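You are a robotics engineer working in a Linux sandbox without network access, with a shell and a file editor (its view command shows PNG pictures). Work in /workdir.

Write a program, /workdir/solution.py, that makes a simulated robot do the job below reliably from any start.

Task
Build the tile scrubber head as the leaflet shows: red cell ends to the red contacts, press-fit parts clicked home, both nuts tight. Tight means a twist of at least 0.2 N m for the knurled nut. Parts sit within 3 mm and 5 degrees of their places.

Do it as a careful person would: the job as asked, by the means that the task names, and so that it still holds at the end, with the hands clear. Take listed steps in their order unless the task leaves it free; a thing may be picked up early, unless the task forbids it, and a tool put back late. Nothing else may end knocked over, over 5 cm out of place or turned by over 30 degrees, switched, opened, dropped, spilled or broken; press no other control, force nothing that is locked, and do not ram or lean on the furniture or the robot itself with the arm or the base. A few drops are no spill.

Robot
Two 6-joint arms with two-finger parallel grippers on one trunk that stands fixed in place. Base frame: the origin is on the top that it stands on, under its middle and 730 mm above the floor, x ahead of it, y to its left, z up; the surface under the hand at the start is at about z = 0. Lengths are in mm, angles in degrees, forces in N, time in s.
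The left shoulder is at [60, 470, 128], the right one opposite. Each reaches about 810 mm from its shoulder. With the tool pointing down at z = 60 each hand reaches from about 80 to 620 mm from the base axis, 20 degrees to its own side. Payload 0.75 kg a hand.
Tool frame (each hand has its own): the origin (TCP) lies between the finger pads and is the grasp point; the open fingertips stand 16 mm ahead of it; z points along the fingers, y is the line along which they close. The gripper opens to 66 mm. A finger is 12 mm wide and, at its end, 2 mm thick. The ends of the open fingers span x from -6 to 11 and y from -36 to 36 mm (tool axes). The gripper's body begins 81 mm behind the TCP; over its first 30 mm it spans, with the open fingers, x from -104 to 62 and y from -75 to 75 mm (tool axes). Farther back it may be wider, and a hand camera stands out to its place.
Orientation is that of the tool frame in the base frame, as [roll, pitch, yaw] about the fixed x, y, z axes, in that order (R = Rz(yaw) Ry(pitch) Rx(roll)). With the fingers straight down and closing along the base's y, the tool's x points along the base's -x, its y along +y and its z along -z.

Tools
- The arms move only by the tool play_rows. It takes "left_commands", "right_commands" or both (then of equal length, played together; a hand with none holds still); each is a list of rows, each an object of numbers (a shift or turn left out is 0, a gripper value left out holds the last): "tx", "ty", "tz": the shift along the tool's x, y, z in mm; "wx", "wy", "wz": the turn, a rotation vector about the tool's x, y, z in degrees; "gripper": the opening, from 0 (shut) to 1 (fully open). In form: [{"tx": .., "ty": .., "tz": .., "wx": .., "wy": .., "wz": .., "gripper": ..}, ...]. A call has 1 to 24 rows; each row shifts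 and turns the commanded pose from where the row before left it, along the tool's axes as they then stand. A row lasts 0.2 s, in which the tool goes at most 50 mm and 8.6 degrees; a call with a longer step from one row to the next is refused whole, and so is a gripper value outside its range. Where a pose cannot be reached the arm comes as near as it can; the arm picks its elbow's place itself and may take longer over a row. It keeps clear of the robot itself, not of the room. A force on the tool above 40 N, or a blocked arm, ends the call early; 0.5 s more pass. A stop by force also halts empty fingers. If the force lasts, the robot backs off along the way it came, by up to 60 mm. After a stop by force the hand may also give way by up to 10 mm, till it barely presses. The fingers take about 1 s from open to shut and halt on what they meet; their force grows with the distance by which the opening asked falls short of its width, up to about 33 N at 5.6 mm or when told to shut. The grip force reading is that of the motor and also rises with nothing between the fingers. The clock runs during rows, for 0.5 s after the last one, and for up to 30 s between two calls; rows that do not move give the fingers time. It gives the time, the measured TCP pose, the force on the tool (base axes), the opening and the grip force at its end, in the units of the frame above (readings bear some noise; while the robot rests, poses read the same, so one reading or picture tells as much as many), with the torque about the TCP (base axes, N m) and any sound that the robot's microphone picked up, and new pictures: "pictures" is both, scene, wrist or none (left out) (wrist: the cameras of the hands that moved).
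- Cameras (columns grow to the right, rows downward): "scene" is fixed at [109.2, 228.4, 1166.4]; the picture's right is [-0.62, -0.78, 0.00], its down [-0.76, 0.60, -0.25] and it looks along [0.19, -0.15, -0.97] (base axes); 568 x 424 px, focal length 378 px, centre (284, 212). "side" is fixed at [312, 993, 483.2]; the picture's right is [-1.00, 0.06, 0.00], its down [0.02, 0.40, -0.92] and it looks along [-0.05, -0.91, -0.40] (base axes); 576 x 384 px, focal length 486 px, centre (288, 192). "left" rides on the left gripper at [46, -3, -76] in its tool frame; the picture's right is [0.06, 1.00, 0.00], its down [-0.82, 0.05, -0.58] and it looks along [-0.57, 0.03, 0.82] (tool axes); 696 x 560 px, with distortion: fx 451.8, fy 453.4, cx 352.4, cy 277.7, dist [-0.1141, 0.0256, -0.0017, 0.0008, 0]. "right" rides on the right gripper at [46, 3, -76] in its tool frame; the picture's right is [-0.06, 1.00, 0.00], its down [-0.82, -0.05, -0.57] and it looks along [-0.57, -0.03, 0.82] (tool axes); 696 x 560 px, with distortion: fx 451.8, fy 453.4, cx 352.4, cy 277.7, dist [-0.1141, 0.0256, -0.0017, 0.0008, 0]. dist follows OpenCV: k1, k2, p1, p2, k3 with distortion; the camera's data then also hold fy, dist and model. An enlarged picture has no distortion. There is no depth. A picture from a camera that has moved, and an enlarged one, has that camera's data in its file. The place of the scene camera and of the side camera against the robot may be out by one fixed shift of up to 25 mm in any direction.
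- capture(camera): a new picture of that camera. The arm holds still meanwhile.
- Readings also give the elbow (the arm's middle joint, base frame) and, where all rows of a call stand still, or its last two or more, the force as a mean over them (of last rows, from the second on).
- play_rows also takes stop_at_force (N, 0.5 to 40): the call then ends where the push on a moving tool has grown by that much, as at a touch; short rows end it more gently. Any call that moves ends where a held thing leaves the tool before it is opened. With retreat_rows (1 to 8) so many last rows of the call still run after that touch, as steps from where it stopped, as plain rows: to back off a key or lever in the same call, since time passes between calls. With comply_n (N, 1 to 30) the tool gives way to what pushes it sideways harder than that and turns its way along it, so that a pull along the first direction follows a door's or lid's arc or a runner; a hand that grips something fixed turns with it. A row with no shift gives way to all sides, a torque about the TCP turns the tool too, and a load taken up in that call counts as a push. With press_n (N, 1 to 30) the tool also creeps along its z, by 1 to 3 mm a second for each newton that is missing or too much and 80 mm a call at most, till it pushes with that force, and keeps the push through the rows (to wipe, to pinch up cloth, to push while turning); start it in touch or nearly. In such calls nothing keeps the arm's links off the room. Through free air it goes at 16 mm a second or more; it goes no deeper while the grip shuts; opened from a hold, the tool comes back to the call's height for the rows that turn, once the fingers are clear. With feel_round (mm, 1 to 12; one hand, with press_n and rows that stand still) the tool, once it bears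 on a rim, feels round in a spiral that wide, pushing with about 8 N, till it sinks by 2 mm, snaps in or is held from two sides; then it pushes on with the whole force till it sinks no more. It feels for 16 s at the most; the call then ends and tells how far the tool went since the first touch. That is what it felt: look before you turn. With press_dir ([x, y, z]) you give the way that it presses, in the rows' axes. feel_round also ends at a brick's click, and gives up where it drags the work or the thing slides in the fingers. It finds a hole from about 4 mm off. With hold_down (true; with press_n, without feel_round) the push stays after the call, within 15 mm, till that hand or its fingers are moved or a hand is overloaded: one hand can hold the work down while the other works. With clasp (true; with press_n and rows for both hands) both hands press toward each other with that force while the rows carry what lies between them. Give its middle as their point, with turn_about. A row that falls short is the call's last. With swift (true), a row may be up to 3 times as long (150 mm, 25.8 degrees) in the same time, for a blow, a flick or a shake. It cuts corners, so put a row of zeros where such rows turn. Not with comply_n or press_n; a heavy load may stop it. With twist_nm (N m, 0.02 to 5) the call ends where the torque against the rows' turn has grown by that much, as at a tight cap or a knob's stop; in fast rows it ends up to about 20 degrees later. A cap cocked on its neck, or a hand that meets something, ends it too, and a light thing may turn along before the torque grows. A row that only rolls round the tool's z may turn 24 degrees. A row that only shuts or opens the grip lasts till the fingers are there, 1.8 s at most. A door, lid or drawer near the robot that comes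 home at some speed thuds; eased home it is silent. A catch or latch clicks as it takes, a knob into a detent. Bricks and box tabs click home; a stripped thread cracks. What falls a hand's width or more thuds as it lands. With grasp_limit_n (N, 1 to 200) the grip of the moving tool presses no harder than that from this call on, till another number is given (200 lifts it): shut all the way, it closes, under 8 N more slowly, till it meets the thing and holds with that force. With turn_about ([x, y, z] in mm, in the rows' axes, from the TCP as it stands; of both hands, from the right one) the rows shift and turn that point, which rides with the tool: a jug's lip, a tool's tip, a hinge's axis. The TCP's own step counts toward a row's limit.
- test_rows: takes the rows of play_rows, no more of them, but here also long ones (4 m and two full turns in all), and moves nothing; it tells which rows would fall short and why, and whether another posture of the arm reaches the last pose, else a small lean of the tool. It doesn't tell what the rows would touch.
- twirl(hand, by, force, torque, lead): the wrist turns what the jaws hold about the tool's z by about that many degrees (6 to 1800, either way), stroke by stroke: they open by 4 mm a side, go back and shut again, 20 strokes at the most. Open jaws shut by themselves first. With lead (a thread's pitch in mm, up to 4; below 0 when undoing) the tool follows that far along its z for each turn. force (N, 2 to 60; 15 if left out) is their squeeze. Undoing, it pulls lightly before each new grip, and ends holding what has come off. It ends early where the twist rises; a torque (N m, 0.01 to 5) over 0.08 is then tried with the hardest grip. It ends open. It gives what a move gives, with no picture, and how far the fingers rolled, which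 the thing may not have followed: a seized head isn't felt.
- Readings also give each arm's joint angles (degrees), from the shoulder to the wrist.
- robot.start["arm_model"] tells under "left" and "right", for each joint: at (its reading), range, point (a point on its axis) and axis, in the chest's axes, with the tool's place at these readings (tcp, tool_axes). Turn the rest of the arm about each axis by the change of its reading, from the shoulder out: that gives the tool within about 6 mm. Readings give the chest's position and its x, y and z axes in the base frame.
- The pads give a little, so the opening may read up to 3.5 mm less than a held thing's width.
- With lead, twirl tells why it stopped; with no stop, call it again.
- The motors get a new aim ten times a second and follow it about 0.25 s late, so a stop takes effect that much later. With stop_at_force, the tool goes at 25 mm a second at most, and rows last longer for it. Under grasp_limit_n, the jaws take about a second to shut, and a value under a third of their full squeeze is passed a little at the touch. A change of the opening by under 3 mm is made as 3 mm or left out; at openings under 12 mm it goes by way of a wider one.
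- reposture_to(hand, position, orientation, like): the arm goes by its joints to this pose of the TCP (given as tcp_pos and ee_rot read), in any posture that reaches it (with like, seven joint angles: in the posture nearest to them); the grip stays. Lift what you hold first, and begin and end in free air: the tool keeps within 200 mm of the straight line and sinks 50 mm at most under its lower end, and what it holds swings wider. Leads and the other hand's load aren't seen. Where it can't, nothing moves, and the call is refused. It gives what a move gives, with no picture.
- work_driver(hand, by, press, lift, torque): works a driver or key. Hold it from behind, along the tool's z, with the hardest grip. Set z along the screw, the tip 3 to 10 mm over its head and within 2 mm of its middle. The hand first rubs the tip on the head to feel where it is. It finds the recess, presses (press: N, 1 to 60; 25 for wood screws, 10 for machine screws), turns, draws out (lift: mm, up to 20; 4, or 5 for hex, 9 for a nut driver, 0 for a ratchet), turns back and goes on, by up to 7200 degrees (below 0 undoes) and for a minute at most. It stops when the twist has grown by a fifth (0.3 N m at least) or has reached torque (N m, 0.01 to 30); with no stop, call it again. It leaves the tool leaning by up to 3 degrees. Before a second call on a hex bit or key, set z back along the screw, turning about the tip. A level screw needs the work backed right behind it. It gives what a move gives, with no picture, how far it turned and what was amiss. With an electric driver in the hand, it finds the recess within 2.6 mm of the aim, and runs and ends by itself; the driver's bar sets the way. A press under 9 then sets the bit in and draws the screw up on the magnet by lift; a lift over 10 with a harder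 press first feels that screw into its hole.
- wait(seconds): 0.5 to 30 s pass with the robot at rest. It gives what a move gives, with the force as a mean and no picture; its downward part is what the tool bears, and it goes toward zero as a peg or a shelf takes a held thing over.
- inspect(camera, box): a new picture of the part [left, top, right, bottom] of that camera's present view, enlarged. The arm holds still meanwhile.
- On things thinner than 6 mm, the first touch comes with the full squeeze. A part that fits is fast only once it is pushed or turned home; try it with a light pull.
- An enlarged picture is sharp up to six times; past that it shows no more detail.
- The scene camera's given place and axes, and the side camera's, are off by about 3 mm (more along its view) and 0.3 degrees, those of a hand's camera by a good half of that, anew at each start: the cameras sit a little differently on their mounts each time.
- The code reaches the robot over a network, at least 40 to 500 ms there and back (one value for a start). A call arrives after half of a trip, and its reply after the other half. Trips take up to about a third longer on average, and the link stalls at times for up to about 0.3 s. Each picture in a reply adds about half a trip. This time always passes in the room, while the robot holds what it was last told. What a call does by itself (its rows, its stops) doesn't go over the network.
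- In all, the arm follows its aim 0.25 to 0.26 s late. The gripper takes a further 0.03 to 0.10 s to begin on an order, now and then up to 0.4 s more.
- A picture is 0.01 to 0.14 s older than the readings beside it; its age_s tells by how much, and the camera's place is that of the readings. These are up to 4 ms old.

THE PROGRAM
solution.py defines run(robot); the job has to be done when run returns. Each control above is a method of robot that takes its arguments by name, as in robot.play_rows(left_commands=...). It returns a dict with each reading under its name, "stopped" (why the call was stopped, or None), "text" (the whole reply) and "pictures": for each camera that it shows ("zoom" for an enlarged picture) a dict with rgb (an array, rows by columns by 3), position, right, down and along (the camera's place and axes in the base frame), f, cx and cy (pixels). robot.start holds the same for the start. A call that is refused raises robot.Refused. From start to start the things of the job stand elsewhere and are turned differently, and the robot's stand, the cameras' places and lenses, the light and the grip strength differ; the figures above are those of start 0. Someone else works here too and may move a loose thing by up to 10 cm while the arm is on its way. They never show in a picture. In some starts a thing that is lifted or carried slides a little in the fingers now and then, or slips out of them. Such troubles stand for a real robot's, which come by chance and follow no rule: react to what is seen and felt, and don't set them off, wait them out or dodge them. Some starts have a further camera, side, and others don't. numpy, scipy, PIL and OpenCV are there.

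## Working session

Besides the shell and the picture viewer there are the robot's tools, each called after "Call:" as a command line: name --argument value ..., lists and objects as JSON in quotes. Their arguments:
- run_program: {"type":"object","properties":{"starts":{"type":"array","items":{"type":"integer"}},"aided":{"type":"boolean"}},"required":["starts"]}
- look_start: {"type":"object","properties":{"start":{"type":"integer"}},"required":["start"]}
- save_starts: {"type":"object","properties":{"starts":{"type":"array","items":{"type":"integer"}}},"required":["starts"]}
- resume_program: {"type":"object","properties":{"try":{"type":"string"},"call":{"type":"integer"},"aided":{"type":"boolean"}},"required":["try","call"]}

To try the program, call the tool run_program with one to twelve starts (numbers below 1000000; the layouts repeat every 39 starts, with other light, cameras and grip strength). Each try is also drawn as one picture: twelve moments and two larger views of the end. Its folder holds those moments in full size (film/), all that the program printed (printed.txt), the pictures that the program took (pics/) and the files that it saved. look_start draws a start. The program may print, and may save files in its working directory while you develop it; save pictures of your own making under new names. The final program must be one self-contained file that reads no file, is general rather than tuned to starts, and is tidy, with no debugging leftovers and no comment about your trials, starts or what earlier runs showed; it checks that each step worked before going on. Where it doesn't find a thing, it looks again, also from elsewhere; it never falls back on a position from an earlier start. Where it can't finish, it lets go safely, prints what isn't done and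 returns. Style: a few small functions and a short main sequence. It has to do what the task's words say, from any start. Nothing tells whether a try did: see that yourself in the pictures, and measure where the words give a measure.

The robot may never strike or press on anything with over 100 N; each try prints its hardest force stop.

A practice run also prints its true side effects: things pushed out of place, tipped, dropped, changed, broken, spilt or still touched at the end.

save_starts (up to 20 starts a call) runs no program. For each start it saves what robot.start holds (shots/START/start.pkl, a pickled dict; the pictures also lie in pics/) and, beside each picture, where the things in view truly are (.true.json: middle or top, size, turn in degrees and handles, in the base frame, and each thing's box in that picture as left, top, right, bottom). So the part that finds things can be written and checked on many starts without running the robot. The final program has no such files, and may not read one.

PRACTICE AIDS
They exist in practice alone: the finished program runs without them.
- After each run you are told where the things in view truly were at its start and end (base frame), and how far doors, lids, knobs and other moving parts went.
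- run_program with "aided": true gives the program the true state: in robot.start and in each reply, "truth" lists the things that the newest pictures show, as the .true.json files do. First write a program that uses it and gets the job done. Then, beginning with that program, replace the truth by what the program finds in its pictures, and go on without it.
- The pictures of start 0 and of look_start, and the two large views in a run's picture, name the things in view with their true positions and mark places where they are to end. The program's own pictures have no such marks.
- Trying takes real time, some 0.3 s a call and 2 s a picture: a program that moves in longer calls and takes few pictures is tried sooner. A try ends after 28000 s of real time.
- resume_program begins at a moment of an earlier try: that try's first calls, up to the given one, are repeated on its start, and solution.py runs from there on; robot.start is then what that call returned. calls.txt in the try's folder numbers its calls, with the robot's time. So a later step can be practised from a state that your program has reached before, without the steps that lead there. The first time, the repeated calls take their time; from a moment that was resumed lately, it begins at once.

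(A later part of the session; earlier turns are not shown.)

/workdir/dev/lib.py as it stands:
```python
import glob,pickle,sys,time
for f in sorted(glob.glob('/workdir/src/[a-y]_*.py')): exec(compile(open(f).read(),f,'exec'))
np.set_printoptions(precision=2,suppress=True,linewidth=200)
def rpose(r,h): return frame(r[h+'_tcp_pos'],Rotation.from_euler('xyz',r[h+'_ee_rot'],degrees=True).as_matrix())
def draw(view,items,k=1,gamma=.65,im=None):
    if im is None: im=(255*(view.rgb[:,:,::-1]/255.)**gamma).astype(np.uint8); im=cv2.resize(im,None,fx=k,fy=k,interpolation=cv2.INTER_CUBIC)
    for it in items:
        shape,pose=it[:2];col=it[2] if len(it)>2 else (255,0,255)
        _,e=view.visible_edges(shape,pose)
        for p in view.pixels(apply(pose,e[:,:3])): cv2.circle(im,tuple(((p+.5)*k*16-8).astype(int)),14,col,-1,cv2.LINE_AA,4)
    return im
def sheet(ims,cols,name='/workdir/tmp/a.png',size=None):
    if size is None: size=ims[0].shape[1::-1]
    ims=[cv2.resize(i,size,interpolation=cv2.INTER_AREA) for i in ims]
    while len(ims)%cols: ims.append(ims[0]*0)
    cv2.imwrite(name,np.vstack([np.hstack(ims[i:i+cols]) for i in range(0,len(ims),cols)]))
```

Call:
run_program --starts '[20,21,22,23,24,25,26,27,28,29,30,31]'

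```text
start 20: the program ran to its end; ended at 1263 s after 509 calls; force stops 0; side effects: none; picture: runs/018_start20/film.png
truly, at the start (base frame, mm): sole plate middle [280.0, 314.0, 29.0], turned -17.0 degrees; idler gear middle [456.0, 320.0, 25.0], turned 92.0 degrees; drive gear middle [458.0, 180.0, 42.0], turned -90.0 degrees; driving disc middle [325.0, -210.0, 25.0], turned -90.0 degrees; brush ring middle [475.0, -210.0, 32.0], turned -90.0 degrees; idler gear middle [512.0, 448.0, 25.0], turned 52.0 degrees; drive gear middle [458.0, 263.0, 42.0], turned -90.0 degrees; driving disc middle [244.0, -391.0, 25.0], turned 44.0 degrees; brush ring middle [573.0, -359.0, 30.0], turned 3.0 degrees; motor middle [532.0, 361.0, 31.0], turned 86.0 degrees; pinion middle [449.0, 450.0, 25.0], turned 101.0 degrees; control module middle [525.0, -65.0, 30.0], turned -90.0 degrees; fuse middle [530.0, 114.0, 24.0], turned 56.0 degrees; battery cell middle [272.0, 65.0, 30.0], turned -90.0 degrees; knurled nut middle [225.0, 43.0, 13.0], turned 114.0 degrees; brush lock middle [532.0, 185.0, 25.0], turned -90.0 degrees
truly, at the end (base frame, mm): sole plate middle [394.0, 7.0, 86.0], turned -89.0 degrees; idler gear middle [394.0, 25.0, 67.0], turned -107.0 degrees; drive gear middle [394.0, 66.0, 84.0], turned -93.0 degrees; driving disc middle [394.0, 66.0, 91.0], turned 166.0 degrees; brush ring middle [393.0, 65.0, 102.0], turned -166.0 degrees; idler gear middle [394.0, -11.0, 67.0], turned 3.0 degrees; drive gear middle [394.0, -53.0, 84.0], turned 93.0 degrees; driving disc middle [394.0, -53.0, 91.0], turned -60.0 degrees; brush ring middle [393.0, -54.0, 102.0], turned 121.0 degrees; motor middle [421.0, 24.0, 46.0], turned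 177.0 degrees; pinion middle [421.0, 24.0, 66.0], turned -94.0 degrees; control module middle [438.0, -49.0, 57.0], turned -90.0 degrees; fuse middle [438.0, 85.0, 57.0], turned 90.0 degrees; battery cell middle [351.0, 61.0, 56.0], turned -90.0 degrees; knurled nut middle [338.0, 6.0, 87.0], turned -85.0 degrees; brush lock middle [394.0, 66.0, 107.0], turned 61.0 degrees
All parts are fitted and both nuts are tight.

start 21: the program ran to its end; ended at 962 s after 299 calls; force stops 2, the hardest at 40 N; side effects: none; picture: runs/018_start21/film.png
truly, at the start (base frame, mm): sole plate middle [289.0, 295.0, 29.0], turned -10.0 degrees; idler gear middle [455.0, 340.0, 25.0], turned -90.0 degrees; drive gear middle [458.0, 180.0, 42.0], turned -90.0 degrees; driving disc middle [325.0, -210.0, 25.0], turned -90.0 degrees; brush ring middle [475.0, -210.0, 32.0], turned -90.0 degrees; idler gear middle [484.0, 410.0, 25.0], turned 171.0 degrees; drive gear middle [458.0, 263.0, 42.0], turned -90.0 degrees; driving disc middle [381.0, -370.0, 25.0], turned -125.0 degrees; brush ring middle [529.0, -362.0, 32.0], turned 5.0 degrees; motor middle [553.0, 363.0, 31.0], turned 117.0 degrees; pinion middle [555.0, 504.0, 8.0], turned 142.0 degrees; control module middle [525.0, -65.0, 30.0], turned -90.0 degrees; fuse middle [367.0, 161.0, 24.0], turned 60.0 degrees; battery cell middle [272.0, 65.0, 30.0], turned -90.0 degrees; knurled nut middle [225.0, -11.0, 12.0], turned -108.0 degrees; brush lock middle [532.0, 185.0, 25.0], turned -90.0 degrees
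truly, at the end (base frame, mm): sole plate middle [289.0, 295.0, 29.0], turned -10.0 degrees; idler gear middle [455.0, 340.0, 25.0], turned -90.0 degrees; drive gear middle [458.0, 180.0, 42.0], turned -90.0 degrees; driving disc middle [325.0, -210.0, 25.0], turned -90.0 degrees; brush ring middle [475.0, -210.0, 32.0], turned -90.0 degrees; idler gear middle [484.0, 410.0, 25.0], turned 171.0 degrees; drive gear middle [458.0, 263.0, 42.0], turned -90.0 degrees; driving disc middle [381.0, -370.0, 25.0], turned -125.0 degrees; brush ring middle [529.0, -362.0, 32.0], turned 5.0 degrees; motor middle [551.0, 365.0, 31.0], turned 116.0 degrees; pinion middle [555.0, 504.0, 8.0], turned 142.0 degrees; control module middle [525.0, -65.0, 30.0], turned -90.0 degrees; fuse middle [421.0, 17.0, 33.0], turned 131.0 degrees; battery cell middle [272.0, 65.0, 30.0], turned -90.0 degrees; knurled nut middle [225.0, -11.0, 12.0], turned -108.0 degrees; brush lock middle [532.0, 185.0, 25.0], turned -90.0 degrees
Setback: the part did not stay in its seat
Setback: the part is not where it was seen
Setback: the part is not where it was seen
Setback: the part is not where it was seen
Setback: the part is nowhere to be seen
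Setback: the part is nowhere to be seen
Setback: the part is nowhere to be seen
Setback: the part is nowhere to be seen
Not done: fuse, control module, motor, cell, cell, idler gear, idler gear, pinion, drive gear, drive gear, sole plate, knurled nut, knurled nut, driving disc, driving disc, brush ring, brush ring, brush lock, brush lock

start 22: the program ran to its end; ended at 1736 s after 657 calls; force stops 1, the hardest at 40 N; side effects: none; picture: runs/018_start22/film.png
truly, at the start (base frame, mm): sole plate middle [284.0, 323.0, 29.0], turned -12.0 degrees; idler gear middle [455.0, 340.0, 25.0], turned -90.0 degrees; drive gear middle [458.0, 180.0, 42.0], turned -90.0 degrees; driving disc middle [325.0, -210.0, 25.0], turned -90.0 degrees; brush ring middle [475.0, -210.0, 32.0], turned -90.0 degrees; idler gear middle [479.0, 400.0, 25.0], turned -156.0 degrees; drive gear middle [458.0, 263.0, 42.0], turned -90.0 degrees; driving disc middle [336.0, -375.0, 25.0], turned 96.0 degrees; brush ring middle [506.0, -440.0, 32.0], turned 56.0 degrees; motor middle [560.0, 373.0, 31.0], turned 117.0 degrees; pinion middle [504.0, 454.0, 25.0], turned 157.0 degrees; control module middle [525.0, -65.0, 30.0], turned -90.0 degrees; fuse middle [526.0, 51.0, 24.0], turned 2.0 degrees; battery cell middle [272.0, 65.0, 30.0], turned -90.0 degrees; knurled nut middle [290.0, 147.0, 24.0], turned -177.0 degrees; brush lock middle [349.0, 167.0, 25.0], turned -98.0 degrees
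truly, at the end (base frame, mm): sole plate middle [399.0, 8.0, 86.0], turned -90.0 degrees; idler gear middle [398.0, 25.0, 67.0], turned 44.0 degrees; drive gear middle [398.0, 67.0, 84.0], turned -142.0 degrees; driving disc middle [399.0, 68.0, 91.0], turned 166.0 degrees; brush ring middle [398.0, 67.0, 102.0], turned -166.0 degrees; idler gear middle [398.0, -11.0, 67.0], turned 165.0 degrees; drive gear middle [399.0, -53.0, 84.0], turned 74.0 degrees; driving disc middle [399.0, -52.0, 91.0], turned 97.0 degrees; brush ring middle [398.0, -53.0, 102.0], turned 133.0 degrees; motor middle [425.0, 25.0, 46.0], turned -161.0 degrees; pinion middle [425.0, 25.0, 66.0], turned -114.0 degrees; control module middle [442.0, -48.0, 58.0], turned -90.0 degrees; fuse middle [442.0, 86.0, 57.0], turned 91.0 degrees; knurled nut middle [342.0, 7.0, 87.0], turned 3.0 degrees; brush lock middle [398.0, 67.0, 107.0], turned -24.0 degrees; battery cell middle [356.0, -48.0, 56.0], turned -90.0 degrees
Setback: the fingers missed the part
Setback: stopped in row 9 (right hand): the arm was blocked (hand on something outside); the commanded pose is now the measured one
Setback: stopped in row 9 (right hand): the arm was blocked (hand on something outside); the commanded pose is now the measured one
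All parts are fitted and both nuts are tight.

start 23: the program ran to its end; ended at 1363 s after 509 calls; force stops 1, the hardest at 40 N; side effects: none; picture: runs/018_start23/film.png
truly, at the start (base frame, mm): sole plate middle [335.0, 310.0, 29.0], turned -90.0 degrees; idler gear middle [466.0, 366.0, 25.0], turned 57.0 degrees; drive gear middle [458.0, 180.0, 42.0], turned -90.0 degrees; driving disc middle [309.0, -216.0, 25.0], turned -3.0 degrees; brush ring middle [475.0, -210.0, 32.0], turned -90.0 degrees; idler gear middle [474.0, 439.0, 25.0], turned 14.0 degrees; drive gear middle [458.0, 263.0, 42.0], turned -90.0 degrees; driving disc middle [300.0, -359.0, 25.0], turned 178.0 degrees; brush ring middle [499.0, -334.0, 32.0], turned 179.0 degrees; motor middle [525.0, 340.0, 40.0], turned -90.0 degrees; pinion middle [542.0, 429.0, 25.0], turned -62.0 degrees; control module middle [534.0, -103.0, 30.0], turned 119.0 degrees; fuse middle [530.0, 19.0, 24.0], turned -159.0 degrees; battery cell middle [272.0, 65.0, 30.0], turned -90.0 degrees; knurled nut middle [227.0, 233.0, 12.0], turned -82.0 degrees; brush lock middle [532.0, 185.0, 25.0], turned -90.0 degrees
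truly, at the end (base frame, mm): sole plate middle [394.0, 5.0, 86.0], turned 90.0 degrees; idler gear middle [394.0, 24.0, 67.0], turned 72.0 degrees; drive gear middle [394.0, 66.0, 84.0], turned -55.0 degrees; driving disc middle [393.0, 65.0, 91.0], turned -167.0 degrees; brush ring middle [393.0, 65.0, 102.0], turned 62.0 degrees; idler gear middle [394.0, -11.0, 67.0], turned -46.0 degrees; drive gear middle [394.0, -54.0, 84.0], turned 29.0 degrees; driving disc middle [393.0, -55.0, 91.0], turned -17.0 degrees; brush ring middle [393.0, -55.0, 102.0], turned -135.0 degrees; motor middle [421.0, 24.0, 46.0], turned 120.0 degrees; pinion middle [421.0, 24.0, 66.0], turned -24.0 degrees; control module middle [438.0, -49.0, 57.0], turned 90.0 degrees; fuse middle [438.0, 84.0, 57.0], turned 89.0 degrees; battery cell middle [351.0, 61.0, 56.0], turned -90.0 degrees; knurled nut middle [450.0, 6.0, 87.0], turned -71.0 degrees; brush lock middle [394.0, 66.0, 107.0], turned -164.0 degrees
Setback: the part has moved
All parts are fitted and both nuts are tight.

start 24: the program ran to its end; ended at 1469 s after 612 calls; force stops 3, the hardest at 40 N; side effects: none; picture: runs/018_start24/film.png
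truly, at the start (base frame, mm): sole plate middle [297.0, 365.0, 29.0], turned -114.0 degrees; idler gear middle [266.0, 130.0, 25.0], turned -172.0 degrees; drive gear middle [458.0, 180.0, 42.0], turned -90.0 degrees; driving disc middle [325.0, -210.0, 25.0], turned -90.0 degrees; brush ring middle [475.0, -210.0, 32.0], turned -90.0 degrees; idler gear middle [544.0, 449.0, 25.0], turned 156.0 degrees; drive gear middle [463.0, 404.0, 42.0], turned -55.0 degrees; driving disc middle [352.0, -378.0, 25.0], turned 83.0 degrees; brush ring middle [520.0, -377.0, 32.0], turned -15.0 degrees; motor middle [525.0, 340.0, 40.0], turned -90.0 degrees; pinion middle [574.0, 268.0, 8.0], turned -169.0 degrees; control module middle [525.0, -65.0, 30.0], turned -90.0 degrees; fuse middle [525.0, 75.0, 30.0], turned -90.0 degrees; battery cell middle [272.0, 65.0, 30.0], turned -90.0 degrees; knurled nut middle [542.0, 21.0, 24.0], turned 116.0 degrees; brush lock middle [352.0, 175.0, 25.0], turned -32.0 degrees
truly, at the end (base frame, mm): sole plate middle [399.0, -3.0, 86.0], turned 89.0 degrees; idler gear middle [400.0, 14.0, 67.0], turned 11.0 degrees; drive gear middle [400.0, 56.0, 84.0], turned -147.0 degrees; driving disc middle [400.0, 56.0, 91.0], turned 61.0 degrees; brush ring middle [400.0, 57.0, 102.0], turned 60.0 degrees; idler gear middle [400.0, -23.0, 67.0], turned 100.0 degrees; drive gear middle [399.0, -64.0, 84.0], turned 54.0 degrees; driving disc middle [400.0, -64.0, 91.0], turned 143.0 degrees; brush ring middle [399.0, -64.0, 102.0], turned 32.0 degrees; motor middle [427.0, 13.0, 46.0], turned -88.0 degrees; pinion middle [427.0, 13.0, 66.0], turned 111.0 degrees; control module middle [444.0, -60.0, 57.0], turned -90.0 degrees; fuse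 middle [445.0, 74.0, 57.0], turned -91.0 degrees; battery cell middle [358.0, 51.0, 56.0], turned -90.0 degrees; knurled nut middle [456.0, -5.0, 87.0], turned 148.0 degrees; brush lock middle [400.0, 56.0, 107.0], turned 41.0 degrees
Setback: the fingers slipped off the nut
Setback: the nut is not seen to sit on the plate
Setback: the part did not stay in its seat
All parts are fitted and both nuts are tight.

start 25: the program ran to its end; ended at 1421 s after 614 calls; force stops 0; side effects: none; picture: runs/018_start25/film.png
truly, at the start (base frame, mm): sole plate middle [207.0, 298.0, 29.0], turned -167.0 degrees; idler gear middle [405.0, 340.0, 25.0], turned -90.0 degrees; drive gear middle [408.0, 180.0, 42.0], turned -90.0 degrees; driving disc middle [275.0, -210.0, 25.0], turned -90.0 degrees; brush ring middle [451.0, -206.0, 32.0], turned 93.0 degrees; idler gear middle [394.0, 444.0, 25.0], turned 157.0 degrees; drive gear middle [466.0, 450.0, 42.0], turned 16.0 degrees; driving disc middle [212.0, -356.0, 25.0], turned 97.0 degrees; brush ring middle [397.0, -453.0, 30.0], turned -37.0 degrees; motor middle [425.0, 258.0, 31.0], turned 41.0 degrees; pinion middle [490.0, 377.0, 25.0], turned 51.0 degrees; control module middle [475.0, -65.0, 30.0], turned -90.0 degrees; fuse middle [484.0, -114.0, 24.0], turned -139.0 degrees; battery cell middle [222.0, 65.0, 30.0], turned -90.0 degrees; knurled nut middle [218.0, 127.0, 24.0], turned 179.0 degrees; brush lock middle [482.0, 185.0, 25.0], turned -90.0 degrees
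truly, at the end (base frame, mm): sole plate middle [345.0, 6.0, 86.0], turned 90.0 degrees; idler gear middle [345.0, 24.0, 67.0], turned 3.0 degrees; drive gear middle [345.0, 67.0, 84.0], turned -1.0 degrees; driving disc middle [345.0, 66.0, 91.0], turned 45.0 degrees; brush ring middle [344.0, 66.0, 102.0], turned 109.0 degrees; idler gear middle [345.0, -11.0, 67.0], turned -107.0 degrees; drive gear middle [344.0, -54.0, 84.0], turned -53.0 degrees; driving disc middle [344.0, -54.0, 91.0], turned 144.0 degrees; brush ring middle [344.0, -55.0, 102.0], turned 68.0 degrees; motor middle [372.0, 24.0, 46.0], turned 20.0 degrees; pinion middle [372.0, 24.0, 66.0], turned -50.0 degrees; control module middle [388.0, -49.0, 57.0], turned 90.0 degrees; fuse middle [389.0, 84.0, 57.0], turned 89.0 degrees; battery cell middle [302.0, 61.0, 56.0], turned -90.0 degrees; knurled nut middle [289.0, 6.0, 87.0], turned 148.0 degrees; brush lock middle [345.0, 67.0, 107.0], turned -105.0 degrees
Setback: the part could not be turned the right way up
Setback: the part has swung in the fingers
Setback: the part has swung in the fingers
Setback: the part slipped out of the fingers
Setback: the part slipped out of the fingers
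All parts are fitted and both nuts are tight.

start 26: the program ran to its end; ended at 1107 s after 503 calls; force stops 1, the hardest at 40 N; side effects: none; picture: runs/018_start26/film.png
truly, at the start (base frame, mm): sole plate middle [295.0, 411.0, 29.0], turned -174.0 degrees; idler gear middle [455.0, 340.0, 25.0], turned -90.0 degrees; drive gear middle [458.0, 180.0, 42.0], turned -90.0 degrees; driving disc middle [325.0, -210.0, 25.0], turned -90.0 degrees; brush ring middle [475.0, -210.0, 32.0], turned -90.0 degrees; idler gear middle [455.0, 408.0, 25.0], turned -90.0 degrees; drive gear middle [503.0, 279.0, 42.0], turned 161.0 degrees; driving disc middle [251.0, -372.0, 25.0], turned -23.0 degrees; brush ring middle [523.0, -428.0, 32.0], turned 168.0 degrees; motor middle [525.0, 340.0, 40.0], turned -90.0 degrees; pinion middle [525.0, 400.0, 25.0], turned -90.0 degrees; control module middle [540.0, 18.0, 30.0], turned 57.0 degrees; fuse middle [331.0, 176.0, 24.0], turned -72.0 degrees; battery cell middle [272.0, 65.0, 30.0], turned -90.0 degrees; knurled nut middle [200.0, 69.0, 7.0], turned 105.0 degrees; brush lock middle [532.0, 185.0, 25.0], turned -90.0 degrees
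truly, at the end (base frame, mm): sole plate middle [395.0, 3.0, 86.0], turned 90.0 degrees; idler gear middle [395.0, 23.0, 67.0], turned -154.0 degrees; drive gear middle [395.0, 64.0, 84.0], turned -2.0 degrees; driving disc middle [395.0, 64.0, 91.0], turned 44.0 degrees; brush ring middle [394.0, 63.0, 102.0], turned 61.0 degrees; idler gear middle [395.0, -13.0, 67.0], turned -136.0 degrees; drive gear middle [394.0, -56.0, 84.0], turned -32.0 degrees; driving disc middle [394.0, -56.0, 91.0], turned 127.0 degrees; brush ring middle [393.0, -56.0, 102.0], turned -10.0 degrees; motor middle [422.0, 22.0, 46.0], turned 135.0 degrees; pinion middle [422.0, 22.0, 66.0], turned 26.0 degrees; control module middle [438.0, -51.0, 58.0], turned 90.0 degrees; fuse middle [439.0, 82.0, 58.0], turned 90.0 degrees; battery cell middle [352.0, 60.0, 56.0], turned -90.0 degrees; knurled nut middle [339.0, 5.0, 87.0], turned -52.0 degrees; brush lock middle [395.0, 64.0, 107.0], turned 149.0 degrees
All parts are fitted and both nuts are tight.

start 27: the program ran to its end; ended at 1472 s after 643 calls; force stops 8, the hardest at 40 N; side effects: none; picture: runs/018_start27/film.png
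truly, at the start (base frame, mm): sole plate middle [281.0, 334.0, 29.0], turned -142.0 degrees; idler gear middle [455.0, 340.0, 25.0], turned -90.0 degrees; drive gear middle [458.0, 180.0, 42.0], turned -90.0 degrees; driving disc middle [325.0, -210.0, 25.0], turned -90.0 degrees; brush ring middle [475.0, -210.0, 32.0], turned -90.0 degrees; idler gear middle [455.0, 408.0, 25.0], turned -90.0 degrees; drive gear middle [458.0, 263.0, 42.0], turned -90.0 degrees; driving disc middle [289.0, -385.0, 25.0], turned -44.0 degrees; brush ring middle [482.0, -385.0, 32.0], turned -91.0 degrees; motor middle [525.0, 340.0, 40.0], turned -90.0 degrees; pinion middle [557.0, 424.0, 25.0], turned -173.0 degrees; control module middle [536.0, 51.0, 30.0], turned -177.0 degrees; fuse middle [530.0, 1.0, 24.0], turned -106.0 degrees; battery cell middle [272.0, 65.0, 30.0], turned -90.0 degrees; knurled nut middle [192.0, 141.0, 7.0], turned -110.0 degrees; brush lock middle [532.0, 185.0, 25.0], turned -90.0 degrees
truly, at the end (base frame, mm): sole plate middle [394.0, 6.0, 86.0], turned 90.0 degrees; idler gear middle [395.0, 23.0, 67.0], turned 43.0 degrees; drive gear middle [394.0, 65.0, 84.0], turned -123.0 degrees; driving disc middle [394.0, 65.0, 91.0], turned 46.0 degrees; brush ring middle [393.0, 65.0, 102.0], turned 47.0 degrees; idler gear middle [395.0, -13.0, 67.0], turned -132.0 degrees; drive gear middle [394.0, -54.0, 84.0], turned 11.0 degrees; driving disc middle [394.0, -54.0, 91.0], turned 106.0 degrees; brush ring middle [393.0, -53.0, 102.0], turned 61.0 degrees; motor middle [422.0, 23.0, 46.0], turned -90.0 degrees; pinion middle [422.0, 23.0, 66.0], turned -114.0 degrees; control module middle [439.0, -50.0, 58.0], turned 90.0 degrees; fuse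 middle [439.0, 84.0, 57.0], turned -90.0 degrees; battery cell middle [352.0, 60.0, 56.0], turned -90.0 degrees; knurled nut middle [451.0, 5.0, 87.0], turned 75.0 degrees; brush lock middle [394.0, 66.0, 107.0], turned 60.0 degrees
Setback: stopped in row 1 (left hand): the force on the tool passed its limit at 40 N (the readings are from after the stop); the commanded pose is now the measured one
Setback: the part has moved
All parts are fitted and both nuts are tight.

start 28: the program ran to its end; ended at 691 s after 292 calls; force stops 0; side effects: none; picture: runs/018_start28/film.png
truly, at the start (base frame, mm): sole plate middle [194.0, 256.0, 29.0], turned 170.0 degrees; idler gear middle [405.0, 290.0, 25.0], turned -90.0 degrees; drive gear middle [298.0, 113.0, 42.0], turned -85.0 degrees; driving disc middle [275.0, -260.0, 25.0], turned -90.0 degrees; brush ring middle [425.0, -260.0, 32.0], turned -90.0 degrees; idler gear middle [383.0, 381.0, 25.0], turned 42.0 degrees; drive gear middle [502.0, 214.0, 42.0], turned 105.0 degrees; driving disc middle [334.0, -420.0, 25.0], turned 136.0 degrees; brush ring middle [493.0, -452.0, 32.0], turned 79.0 degrees; motor middle [475.0, 290.0, 40.0], turned -90.0 degrees; pinion middle [350.0, 441.0, 8.0], turned -59.0 degrees; control module middle [475.0, -115.0, 30.0], turned -90.0 degrees; fuse middle [476.0, -40.0, 24.0], turned 35.0 degrees; battery cell middle [222.0, 15.0, 30.0], turned -90.0 degrees; knurled nut middle [200.0, 127.0, 24.0], turned 36.0 degrees; brush lock middle [482.0, 135.0, 25.0], turned -90.0 degrees
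truly, at the end (base frame, mm): sole plate middle [194.0, 256.0, 29.0], turned 169.0 degrees; idler gear middle [344.0, -27.0, 67.0], turned -120.0 degrees; drive gear middle [298.0, 113.0, 42.0], turned -85.0 degrees; driving disc middle [275.0, -260.0, 25.0], turned -90.0 degrees; brush ring middle [425.0, -260.0, 32.0], turned -90.0 degrees; idler gear middle [344.0, -63.0, 67.0], turned -123.0 degrees; drive gear middle [502.0, 214.0, 42.0], turned 105.0 degrees; driving disc middle [334.0, -420.0, 25.0], turned 136.0 degrees; brush ring middle [493.0, -452.0, 32.0], turned 79.0 degrees; motor middle [371.0, -27.0, 46.0], turned 119.0 degrees; pinion middle [350.0, 441.0, 8.0], turned -59.0 degrees; control module middle [388.0, -101.0, 58.0], turned -90.0 degrees; fuse middle [388.0, 32.0, 57.0], turned 91.0 degrees; battery cell middle [301.0, 10.0, 56.0], turned -89.0 degrees; knurled nut middle [200.0, 127.0, 24.0], turned 36.0 degrees; brush lock middle [482.0, 135.0, 25.0], turned -90.0 degrees
Setback: no hand can take the part where it lies
Setback: no hand can take the part where it lies
Setback: no hand can take the part where it lies
Setback: no hand can take the part where it lies
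Setback: no hand can take the part where it lies
Setback: no hand can take the part where it lies
Setback: no hand can take the part where it lies
Setback: no hand can take the part where it lies
Not done: pinion, drive gear, drive gear, sole plate, knurled nut, knurled nut, driving disc, driving disc, brush ring, brush ring, brush lock, brush lock

start 29: the program ran to its end; ended at 1151 s after 491 calls; force stops 1, the hardest at 40 N; side effects: none; picture: runs/018_start29/film.png
truly, at the start (base frame, mm): sole plate middle [244.0, 291.0, 29.0], turned -177.0 degrees; idler gear middle [530.0, 463.0, 19.0], turned 7.0 degrees; drive gear middle [418.0, 170.0, 42.0], turned -79.0 degrees; driving disc middle [290.0, -221.0, 25.0], turned 175.0 degrees; brush ring middle [475.0, -210.0, 32.0], turned -90.0 degrees; idler gear middle [438.0, 440.0, 25.0], turned -46.0 degrees; drive gear middle [458.0, 263.0, 42.0], turned -90.0 degrees; driving disc middle [368.0, -378.0, 25.0], turned 93.0 degrees; brush ring middle [536.0, -404.0, 32.0], turned 47.0 degrees; motor middle [367.0, 434.0, 31.0], turned -115.0 degrees; pinion middle [527.0, 329.0, 25.0], turned 154.0 degrees; control module middle [525.0, -65.0, 30.0], turned -90.0 degrees; fuse middle [533.0, 8.0, 24.0], turned 180.0 degrees; battery cell middle [272.0, 65.0, 30.0], turned -90.0 degrees; knurled nut middle [313.0, 163.0, 24.0], turned 99.0 degrees; brush lock middle [532.0, 185.0, 25.0], turned -90.0 degrees
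truly, at the end (base frame, mm): sole plate middle [395.0, 5.0, 86.0], turned 90.0 degrees; idler gear middle [395.0, -13.0, 67.0], turned -167.0 degrees; drive gear middle [395.0, 65.0, 84.0], turned 16.0 degrees; driving disc middle [395.0, 65.0, 91.0], turned -50.0 degrees; brush ring middle [394.0, 64.0, 102.0], turned 62.0 degrees; idler gear middle [395.0, 23.0, 67.0], turned -94.0 degrees; drive gear middle [394.0, -55.0, 84.0], turned 43.0 degrees; driving disc middle [394.0, -54.0, 91.0], turned 93.0 degrees; brush ring middle [394.0, -55.0, 102.0], turned 108.0 degrees; motor middle [422.0, 23.0, 46.0], turned 102.0 degrees; pinion middle [422.0, 23.0, 66.0], turned 131.0 degrees; control module middle [438.0, -51.0, 57.0], turned -90.0 degrees; fuse middle [439.0, 83.0, 57.0], turned 90.0 degrees; battery cell middle [352.0, 60.0, 56.0], turned -90.0 degrees; knurled nut middle [339.0, 5.0, 87.0], turned 132.0 degrees; brush lock middle [395.0, 65.0, 107.0], turned -105.0 degrees
Setback: the part has swung in the fingers
All parts are fitted and both nuts are tight.

start 30: the program ran to its end; ended at 1617 s after 651 calls; force stops 2, the hardest at 40 N; side effects: none; picture: runs/018_start30/film.png
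truly, at the start (base frame, mm): sole plate middle [246.0, 349.0, 29.0], turned -103.0 degrees; idler gear middle [477.0, 320.0, 25.0], turned -167.0 degrees; drive gear middle [413.0, 169.0, 42.0], turned -68.0 degrees; driving disc middle [325.0, -210.0, 25.0], turned -90.0 degrees; brush ring middle [475.0, -210.0, 32.0], turned -90.0 degrees; idler gear middle [470.0, 403.0, 25.0], turned 117.0 degrees; drive gear middle [458.0, 263.0, 42.0], turned -90.0 degrees; driving disc middle [280.0, -377.0, 25.0], turned 37.0 degrees; brush ring middle [477.0, -411.0, 32.0], turned 159.0 degrees; motor middle [522.0, 441.0, 31.0], turned -179.0 degrees; pinion middle [545.0, 365.0, 25.0], turned 90.0 degrees; control module middle [525.0, -65.0, 30.0], turned -90.0 degrees; fuse middle [529.0, 10.0, 24.0], turned -64.0 degrees; battery cell middle [272.0, 65.0, 30.0], turned -90.0 degrees; knurled nut middle [194.0, 3.0, 7.0], turned -42.0 degrees; brush lock middle [532.0, 185.0, 25.0], turned -90.0 degrees
truly, at the end (base frame, mm): sole plate middle [393.0, 7.0, 86.0], turned 90.0 degrees; idler gear middle [394.0, 23.0, 67.0], turned 147.0 degrees; drive gear middle [394.0, 66.0, 84.0], turned 142.0 degrees; driving disc middle [394.0, 66.0, 91.0], turned 46.0 degrees; brush ring middle [393.0, 65.0, 102.0], turned 105.0 degrees; idler gear middle [394.0, -12.0, 67.0], turned 74.0 degrees; drive gear middle [395.0, -54.0, 84.0], turned 44.0 degrees; driving disc middle [395.0, -54.0, 91.0], turned 52.0 degrees; brush ring middle [394.0, -54.0, 102.0], turned -50.0 degrees; motor middle [421.0, 24.0, 46.0], turned 163.0 degrees; pinion middle [421.0, 24.0, 66.0], turned -47.0 degrees; control module middle [439.0, -49.0, 57.0], turned -90.0 degrees; fuse middle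 [438.0, 84.0, 57.0], turned -89.0 degrees; battery cell middle [351.0, 60.0, 56.0], turned -89.0 degrees; knurled nut middle [451.0, 6.0, 87.0], turned -138.0 degrees; brush lock middle [394.0, 66.0, 107.0], turned 15.0 degrees
Setback: there is no way to set the part down as it is held
Setback: there is no way to set the part down as it is held
Setback: the fingers missed the part
Setback: no hand can take the part where it lies
Setback: stopped in row 2 (right hand): the force on the tool passed its limit at 40 N (the readings are from after the stop); the commanded pose is now the measured one
Setback: the part did not stay in its seat
All parts are fitted and both nuts are tight.

start 31: the program ran to its end; ended at 1405 s after 565 calls; force stops 2, the hardest at 40 N; side effects: none; picture: runs/018_start31/film.png
truly, at the start (base frame, mm): sole plate middle [335.0, 310.0, 29.0], turned -90.0 degrees; idler gear middle [478.0, 355.0, 25.0], turned 83.0 degrees; drive gear middle [458.0, 180.0, 42.0], turned -90.0 degrees; driving disc middle [242.0, -230.0, 25.0], turned 90.0 degrees; brush ring middle [475.0, -210.0, 32.0], turned -90.0 degrees; idler gear middle [453.0, 423.0, 25.0], turned -89.0 degrees; drive gear middle [524.0, 424.0, 42.0], turned 163.0 degrees; driving disc middle [262.0, -389.0, 25.0], turned 84.0 degrees; brush ring middle [496.0, -425.0, 32.0], turned -160.0 degrees; motor middle [544.0, 346.0, 31.0], turned 168.0 degrees; pinion middle [171.0, 309.0, 8.0], turned 80.0 degrees; control module middle [525.0, -65.0, 30.0], turned -90.0 degrees; fuse middle [528.0, 58.0, 24.0], turned 159.0 degrees; battery cell middle [272.0, 65.0, 30.0], turned -90.0 degrees; knurled nut middle [265.0, 142.0, 24.0], turned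 -90.0 degrees; brush lock middle [532.0, 185.0, 25.0], turned -90.0 degrees
truly, at the end (base frame, mm): sole plate middle [394.0, 4.0, 86.0], turned 90.0 degrees; idler gear middle [395.0, 23.0, 67.0], turned -108.0 degrees; drive gear middle [395.0, 65.0, 84.0], turned -171.0 degrees; driving disc middle [395.0, 65.0, 91.0], turned -14.0 degrees; brush ring middle [394.0, 64.0, 102.0], turned 76.0 degrees; idler gear middle [395.0, -13.0, 67.0], turned -139.0 degrees; drive gear middle [394.0, -55.0, 84.0], turned -56.0 degrees; driving disc middle [394.0, -55.0, 91.0], turned -21.0 degrees; brush ring middle [394.0, -56.0, 102.0], turned -116.0 degrees; motor middle [422.0, 24.0, 46.0], turned -179.0 degrees; pinion middle [422.0, 24.0, 66.0], turned -64.0 degrees; control module middle [439.0, -50.0, 57.0], turned -90.0 degrees; fuse middle [439.0, 84.0, 57.0], turned 90.0 degrees; battery cell middle [352.0, 61.0, 56.0], turned -90.0 degrees; knurled nut middle [451.0, 5.0, 87.0], turned 143.0 degrees; brush lock middle [395.0, 65.0, 107.0], turned -1.0 degrees
Setback: the part has moved
All parts are fitted and both nuts are tight.
```

```bash
cd /workdir; for s in 20 21 22 23 24 25 26 27 28 29 30 31; do echo "== $s $(grep -c 'HEARD snap' runs/018_start$s/trace.txt) snaps $(grep HEARD runs/018_start$s/trace.txt | grep -v snap | awk '{printf "%s:%s ",$1,$4}') $(tail -1 runs/018_start$s/trace.txt | cut -c1-40)"; awk '/ PART /{p=$4" "$5} /SETBACK/{if($0!~/in dip/)print p": "$0}' runs/018_start$s/trace.txt | cut -c1-120 | head -9; done
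```

```text
== 20 8 snaps   509 1262.8 END cpu 139 wall 8421 [[[-0.
== 21 0 snaps   299  961.6 END cpu 371 wall 3976 [[[-0.
0 fuse:   62  178.5 SETBACK in insert the part did not stay in its seat
0 fuse:   79  229.1 SETBACK in approach the part is not where it was seen
0 fuse:   94  280.5 SETBACK in approach the part is not where it was seen
0 fuse:  124  377.4 SETBACK in approach the part is not where it was seen
0 fuse:  165  523.6 SETBACK in find the part is nowhere to be seen
0 fuse:  209  672.6 SETBACK in find the part is nowhere to be seen
0 fuse:  253  811.4 SETBACK in find the part is nowhere to be seen
0 fuse:  297  954.0 SETBACK in find the part is nowhere to be seen
== 22 8 snaps   657 1735.8 END cpu 178 wall 11449 [[[-0
0 fuse:   48  154.7 SETBACK in pick the fingers missed the part
12 knurled:  497 1332.1 SETBACK in roll stopped in row 9 (right hand): the arm was blocked (hand on something outside); 
12 knurled:  529 1387.4 SETBACK in roll stopped in row 9 (right hand): the arm was blocked (hand on something outside); 
== 23 8 snaps   509 1363.2 END cpu 170 wall 9643 [[[-0.
0 fuse:   31  105.9 SETBACK in pick the part has moved
== 24 8 snaps   612 1468.9 END cpu 179 wall 10956 [[[-0
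12 knurled:  426 1017.0 SETBACK in tighten the fingers slipped off the nut
12 knurled:  462 1080.2 SETBACK in screw_down the nut is not seen to sit on the plate
16 brush:  544 1289.5 SETBACK in insert the part did not stay in its seat
== 25 8 snaps   614 1420.9 END cpu 219 wall 8824 [[[-0.
0 fuse:   84  232.5 SETBACK in bring the part could not be turned the right way up
1 control:  126  334.1 SETBACK in measure the part has swung in the fingers
1 control:  132  351.1 SETBACK in measure the part has swung in the fingers
14 driving:  507 1193.0 SETBACK in line_up the part slipped out of the fingers
15 brush:  545 1264.4 SETBACK in line_up the part slipped out of the fingers
== 26 8 snaps   503 1106.5 END cpu 143 wall 7991 [[[-0.
== 27 8 snaps   643 1472.0 END cpu 173 wall 10331 [[[-0
7 pinion:  178  476.8 SETBACK in set_fingers stopped in row 1 (left hand): the force on the tool passed its limit at 40 
8 drive:  240  619.1 SETBACK in pick the part has moved
== 28 5 snaps   292  691.1 END cpu 169 wall 3783 [[[-0.
7 pinion:  150  404.6 SETBACK in approach no hand can take the part where it lies
7 pinion:  170  443.1 SETBACK in approach no hand can take the part where it lies
7 pinion:  190  483.1 SETBACK in approach no hand can take the part where it lies
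7 pinion:  210  523.1 SETBACK in approach no hand can take the part where it lies
7 pinion:  230  563.0 SETBACK in approach no hand can take the part where it lies
7 pinion:  250  602.6 SETBACK in approach no hand can take the part where it lies
7 pinion:  270  642.2 SETBACK in approach no hand can take the part where it lies
7 pinion:  290  682.4 SETBACK in approach no hand can take the part where it lies
== 29 8 snaps   491 1150.6 END cpu 143 wall 8404 [[[-0.
2 motor:   89  243.1 SETBACK in measure the part has swung in the fingers
== 30 8 snaps   651 1617.3 END cpu 259 wall 10203 [[[-0
0 fuse:   32  105.3 SETBACK in place there is no way to set the part down as it is held
0 fuse:   36  115.6 SETBACK in place there is no way to set the part down as it is held
0 fuse:   66  202.8 SETBACK in pick the fingers missed the part
0 fuse:   88  276.6 SETBACK in approach no hand can take the part where it lies
0 fuse:  152  451.6 SETBACK in let_go stopped in row 2 (right hand): the force on the tool passed its limit at 40 N (the
12 knurled:  457 1189.4 SETBACK in insert the part did not stay in its seat
== 31 8 snaps   565 1404.4 END cpu 155 wall 10504 [[[-0
15 brush:  478 1165.8 SETBACK in pick the part has moved
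```

```bash
cd /workdir && sed -n 1,75p runs/018_start21/trace.txt | grep -v "register True" | cut -c1-190
```

```text
  11    5.5 survey origin [388.4   3.8  17. ] missing [] inside [] scene moved False
  22   75.9 PART 0 fuse cpu 29
  24   84.7   sight fuse True T m1.63 s0.66 tilt 90 [-25.8 158.9   7.1] moved [2.  2.7 0.2] turned 0 arm [ 0.1  0.7 -3.   0.3 -0.1 -0.1]
  24   84.7  grip left w26 tooltilt 30 q [  31.   23.  102.   37.   60. -108.]
  25   87.8   sight fuse True  m1.51 s0.63 tilt 90 [-24.8 159.    7.1] moved [ 1.   0.1 -0. ] turned 0 arm [ 0.6 -0.7 -1.4 -0.3 -0.2 -0.1]
  26   89.1   fingers 36 -> 36.0 tip [-26.3 154.3  14.9]
  28   91.2   fingers 0 -> 24.9 tip [-26.6 156.9   4.1]
  29   93.5   let go None w24.9
  29   93.5   hold s0.60 e49 slid [-2.  -0.5  2.5  0.4 -1.4  0.2] at [-38.5 164.5  26.6] ax [ 49.2 -29.4] F [-1.1  0.7 -8.9] w24.9
  29   93.5   flipped e-3 
  29   93.5  place STAGE tilt 90 tooltilt 28 q [ 71.  49.  56.  26.  57. -58.]
  30   98.2   hold s0.63 e47 slid [-0.2 -0.5  0.8  0.3  0.8  0.1] at [-222.4 -145.4    5.8] ax [ 49.5 -28.9] F [ 1.7 -1.8  4.2] w24.9
  32  104.1   let go 39 w38.7
  34  112.8   sight fuse True T m1.65 s0.71 tilt 90 [-210.6 -153.9  -10.1] moved [ 1.4 -3.9 -0. ] turned 0 arm [ 0.4  0.1  0.2  0.1 -0.2 -0. ]
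  34  112.8  grip right w20 tooltilt 45 q [  45.   21.  117.   44.   68. -135.]
  35  115.8   sight fuse True  m1.37 s0.61 tilt 90 [-210.7 -153.7  -10.1] moved [-0.1  0.2  0.1] turned 0 arm [ 0.3 -0.2 -0.4 -0.1 -0.2  0. ]
  36  117.1   fingers 30 -> 30.0 tip [-208.1 -156.4   -0.9]
  38  119.5   fingers 0 -> 18.9 tip [-205.8 -154.5  -11.7]
  39  121.9   let go None w18.9
  39  121.9   hold s0.78 e37 slid [-1.3  0.1  1.6 -0.1 -1.1 -0. ] at [-222.4 -145.7   11. ] ax [ 50.5 -27.1] F [-0.1  0.9 -9.3] w18.9
  39  121.9   flipped e5 
  39  121.9  place STAGE tilt 0 tooltilt 46 q [ 97.  16. 124. -59.  61. -44.]
  40  127.8   hold s0.81 e37 slid [ 1.3 -0.1 -1.7 -0.5  1.9  0.3] at [-214.4 -150.2   -4.1] ax [-1.9  0.1] F [-2.3  0.9  5.2] w18.9
  42  132.9   let go 33 w33.0
  43  138.4   sight fuse True T m1.59 s0.82 tilt 0 [-208.  -149.    -3.9] moved [4.  1.  0.1] turned 0 arm [-0.3  0.3 -1.8  0.1  0.   0. ]
  43  138.4  grip right w14 tooltilt 38 q [ 75.  35.  85. -12.  98. -12.]
  44  141.6   sight fuse True  m1.36 s0.83 tilt 0 [-208.3 -150.    -4.1] moved [-0.3 -1.  -0.2] turned 0 arm [ 0.1 -0.2  0.6 -0.1 -0.  -0. ]
  45  142.9   fingers 24 -> 24.0 tip [-207.5 -150.5   12.9]
  47  145.2   fingers 0 -> 12.9 tip [-208.7 -151.8    2.1]
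  48  147.7   let go None w12.9
  48  147.7   hold s0.81 e27 slid [ 0.1 -0.1 -0.1 -0.2 -0.1 -0.2] at [-207.1 -149.1    6.7] ax [-0.1 -0.3] F [-0.1  2.3 -7.4] w12.9
  48  147.7   flipped e5 
  48  147.7  place SEAT tooltilt 38 q [ 49.  51.  46.  27.  57. 129.]
  50  156.1   hold s0.82 e28 slid [ 0.3 -0.  -0.5 -0.1  0.2 -0. ] at [44.6 81.9 46.3] ax [-0.8 -1.1] F [-15.1 -16.1  -1.2] w12.9
  50  156.1   off [0.4 3.6 9.8]
  51  158.5   stroke from [0.2 3.4 4.7] to [ 0.7 -1.8 -0.8] [-0.4 -0.3  0.1]
  51  158.5   hold s0.84 e29 slid [-0.2  0.  -0.  -0.  -0.4 -0. ] at [44.8 76.6 41.1] ax [-0.6  0.4] F [2.8 3.1 3.8] w12.9
  51  158.5   off [ 0.6 -1.4  4.6]
  52  160.9   stroke from [ 0.4 -1.9 -0.5] to [-1.1 -1.7 -3.5] [-0.4  0.3  0. ]
  52  160.9   hold s0.84 e29 slid [-0.1  0.  -0.   0.  -0.2 -0. ] at [43.1 76.6 38.2] ax [0.1 0.2] F [-15.5 -17.2  -0.2] w12.9
  52  160.9   off [-0.9 -1.4  1.7]
  53  163.3   stroke from [-1.3 -1.9 -3.4] to [-1.3 -1.8 -6.9] [-0.4  0.2  0.1]
  53  163.3   hold s0.86 e30 slid [ 0.  -0.  -0.  -0.   0.1 -0. ] at [43.3 76.9 34.8] ax [-0.1 -0.1] F [-12.7 -13.1  -1.7] w12.9
  53  163.3   off [-0.7 -1.2 -1.6]
  54  165.7   stroke from [-1.1 -1.6 -6.7] to [-1.2 -0.6 -5.5] [-0.1  0.  -0.3]
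  54  165.7   hold s0.85 e29 slid [-0.   0.   0.1 -0.   0.   0. ] at [43.3 77.9 35.8] ax [-0.3 -0.3] F [-15.  -17.   -1.5] w12.9
  54  165.7   off [-0.8 -0.2 -0.6]
  54  165.7  lined up h -0.6
  55  167.9   dip 7.4 push 2 went [ 0.3  0.3 -1.8] F [12.8 14.2 11.7]
  55  167.9   hold s0.85 e30 slid [ 0.   0.  -0.  -0.   0.1 -0. ] at [43.4 78.6 34.3] ax [ 0.1 -0.5] F [12.8 14.2 11.7] w12.9
  55  167.9   off [-0.5  0.4 -2.2]
  56  169.3   dip 1.0 push 9 went [-0.2 -0.2 -0. ] F [10.9 11.6 11.6]
  57  170.4   dip 1.0 push 15 went [-0.9 -1.5 -0. ] F [12.  15.3 16.8]
  58  171.5   dip 1.0 push 21 went [-1.6 -2.2 -0.1] F [18.6 20.5 23.9]
  59  173.0 STOPPED stopped in row 3 (right hand): the force on the tool passed its limit at 40 N (the reading
  59  173.0 SETBACK in dip stopped in row 3 (right hand): the force on the tool passed its limit at 40 N (the reading
  60  174.5   dip 1.0 push 33 went [-1.6 -4.7  0. ] F [15.2 16.4 23.7]
  61  175.8 STOPPED stopped in row 3 (right hand): the force on the tool passed its limit at 40 N (the reading
  61  175.8 SETBACK in dip stopped in row 3 (right hand): the force on the tool passed its limit at 40 N (the reading
  62  178.5   let go 20 w19.8
  62  178.5   UNSEEN s0.32 e4 [ 1.3  0.2  6.3 -0.4  2.   0. ]
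  62  178.5 SETBACK in insert the part did not stay in its seat
```

View /workdir/runs/018_start24/film.png

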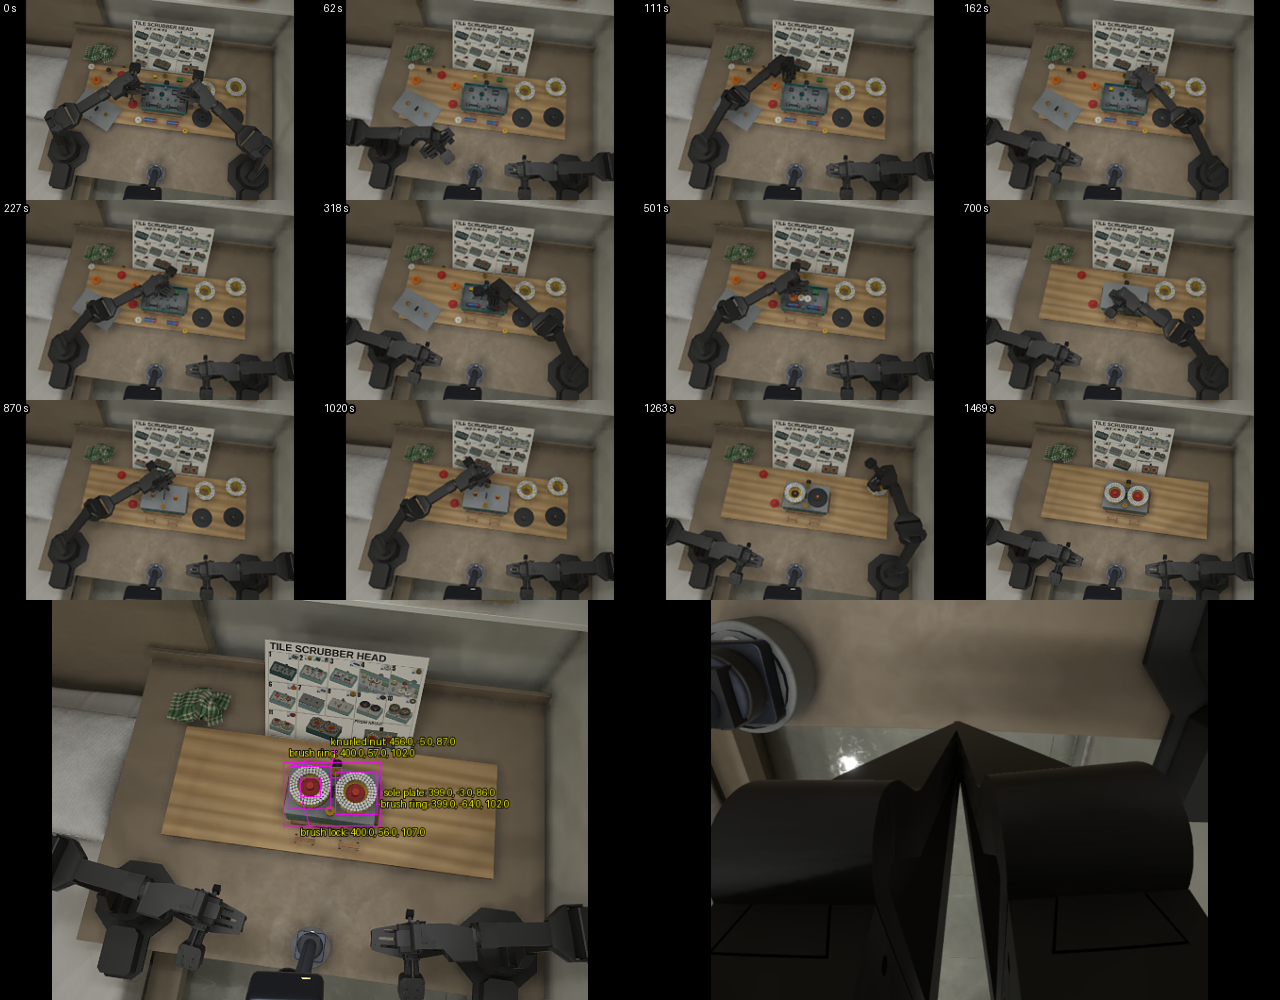

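```bash
cd /workdir && sed -n 76,140p runs/018_start21/trace.txt | grep -v "register True" | cut -c1-190 | head -42; python3 dev/ev.py 018:21:50,55,62,79,94,124 full; awk '$1>=50 && $1<=62' runs/018_start21/trace.txt | grep register | cut -c1-100
```

```text
  63  182.4   let go 28 w27.9
  76  196.9 survey origin [388.4   3.8  17. ] missing [] inside ['fuse', 'pinion'] scene moved [-0.3 -0.3  0.   0.  -0.   0. ]
  76  196.9 PART 0 fuse cpu 58
  78  225.6 overlook [44.  78.  36.5] 190 left
  78  225.6   UNSEEN s0.20 e-4 [ 1.3  1.3 -0.2 -2.5  1.4 -0.7]
  79  229.1   sight fuse False T m-0.12 s0.49 tilt 2 [36.4 61.  44.3] moved [0. 0. 0.] turned 0 arm [ 0.2  0.4  0.5 -0.1 -0.1  0.1]
  79  229.1 SETBACK in approach the part is not where it was seen
  80  239.1   let go 74 w65.7
  92  248.2 survey origin [388.4   3.8  17. ] missing [] inside ['pinion'] scene moved [ 0.  0.  0.  0. -0.  0.]
  92  248.2 PART 0 fuse cpu 88
  94  280.5   sight fuse False T m0.74 s0.45 tilt 153 [158.6 496.2  -0.8] moved [0. 0. 0.] turned 0 arm [0. 0. 0. 0. 0. 0.]
  94  280.5 SETBACK in approach the part is not where it was seen
  95  288.2   let go 74 w65.7
 108  299.5 survey origin [388.4   3.8  17. ] missing ['fuse'] inside ['pinion'] scene moved [ 0. -0.  0.  0. -0. -0.]
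 108  299.5 PART 0 fuse cpu 115
 110  329.8 overlook [44.  78.  36.5] 190 left
 110  329.8   UNSEEN s0.18 e-6 [ 1.6  1.6  0.2 -1.1 -0.9 -0.1]
 120  337.1 survey origin [388.4   3.8  17. ] missing ['fuse'] inside ['pinion'] scene moved [ 0.  0.  0.  0. -0. -0.]
 122  367.2 overlook [157.5 496.9   0. ] 280 left
 123  371.9 overlook [0. 0. 0.] 280 left
 124  377.4   sight fuse False T m0.62 s0.49 tilt 27 [15.5 20.2 45.4] moved [0. 0. 0.] turned 0 arm [0.2 0.3 0.5 0.1 0.1 0.1]
 124  377.4 SETBACK in approach the part is not where it was seen
 125  386.8   let go 74 w65.7
 138  398.1 survey origin [388.4   3.8  17. ] missing ['fuse'] inside ['pinion'] scene moved [ 0.  0.  0.  0. -0. -0.]
 138  398.1 PART 0 fuse cpu 171
 140  431.9 overlook [44.  78.  36.5] 190 left
 140  431.9   UNSEEN s0.22 e-2 [ 1.5  1.2  0.1 -3.4 -0.1 -0.3]
 150  439.1 survey origin [388.4   3.8  17. ] missing ['fuse'] inside ['pinion'] scene moved [ 0.  0. -0.  0. -0.  0.]
 152  468.3 overlook [ 7.2 39.6  0. ] 280 left
 153  472.1 overlook [0. 0. 0.] 280 left
 154  478.1 overlook [-100.  520.    0.] 280 left
 155  480.8 overlook [ 80. 500.   0.] 280 left
 156  484.8 overlook [ 90. 260.   0.] 280 left
 157  487.7 overlook [-150.  260.    0.] 280 left
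 158  490.8 overlook [-200.    0.    0.] 280 left
 159  495.9 overlook [120. -20.   0.] 280 left
 162  509.3 overlook [-150. -260.    0.] 280 right
 163  515.6 overlook [  90. -260.    0.] 280 right
 164  519.4 overlook [  80. -480.    0.] 280 right
 165  523.6 overlook [-100. -500.    0.] 280 right
 165  523.6 SETBACK in find the part is nowhere to be seen
 166  527.4   let go 74 w66.0
  50  156.1   register True s0.58 e213 [-0.2  0.8 -1.2  0.1  0.  -0. ]
  51  158.5   register True s0.57 e229 [-0.3  0.   0.4  0.1 -0.   0. ]
  52  160.9   register True s0.57 e219 [-0.2 -0.1  0.1  0.1  0.   0. ]
  53  163.3   register True s0.58 e204 [ 0.3  0.1  0.1  0.1 -0.  -0. ]
  54  165.7   register True s0.59 e210 [ 0.1 -0.  -0.2  0.  -0.   0. ]
  55  167.9   register True s0.59 e203 [ 0.   0.3  0.2  0.1  0.  -0. ]
  62  178.5   register True s0.75 e570 [ 2.6 -0.6  2.2  0.3 -0.3 -0.1]
```

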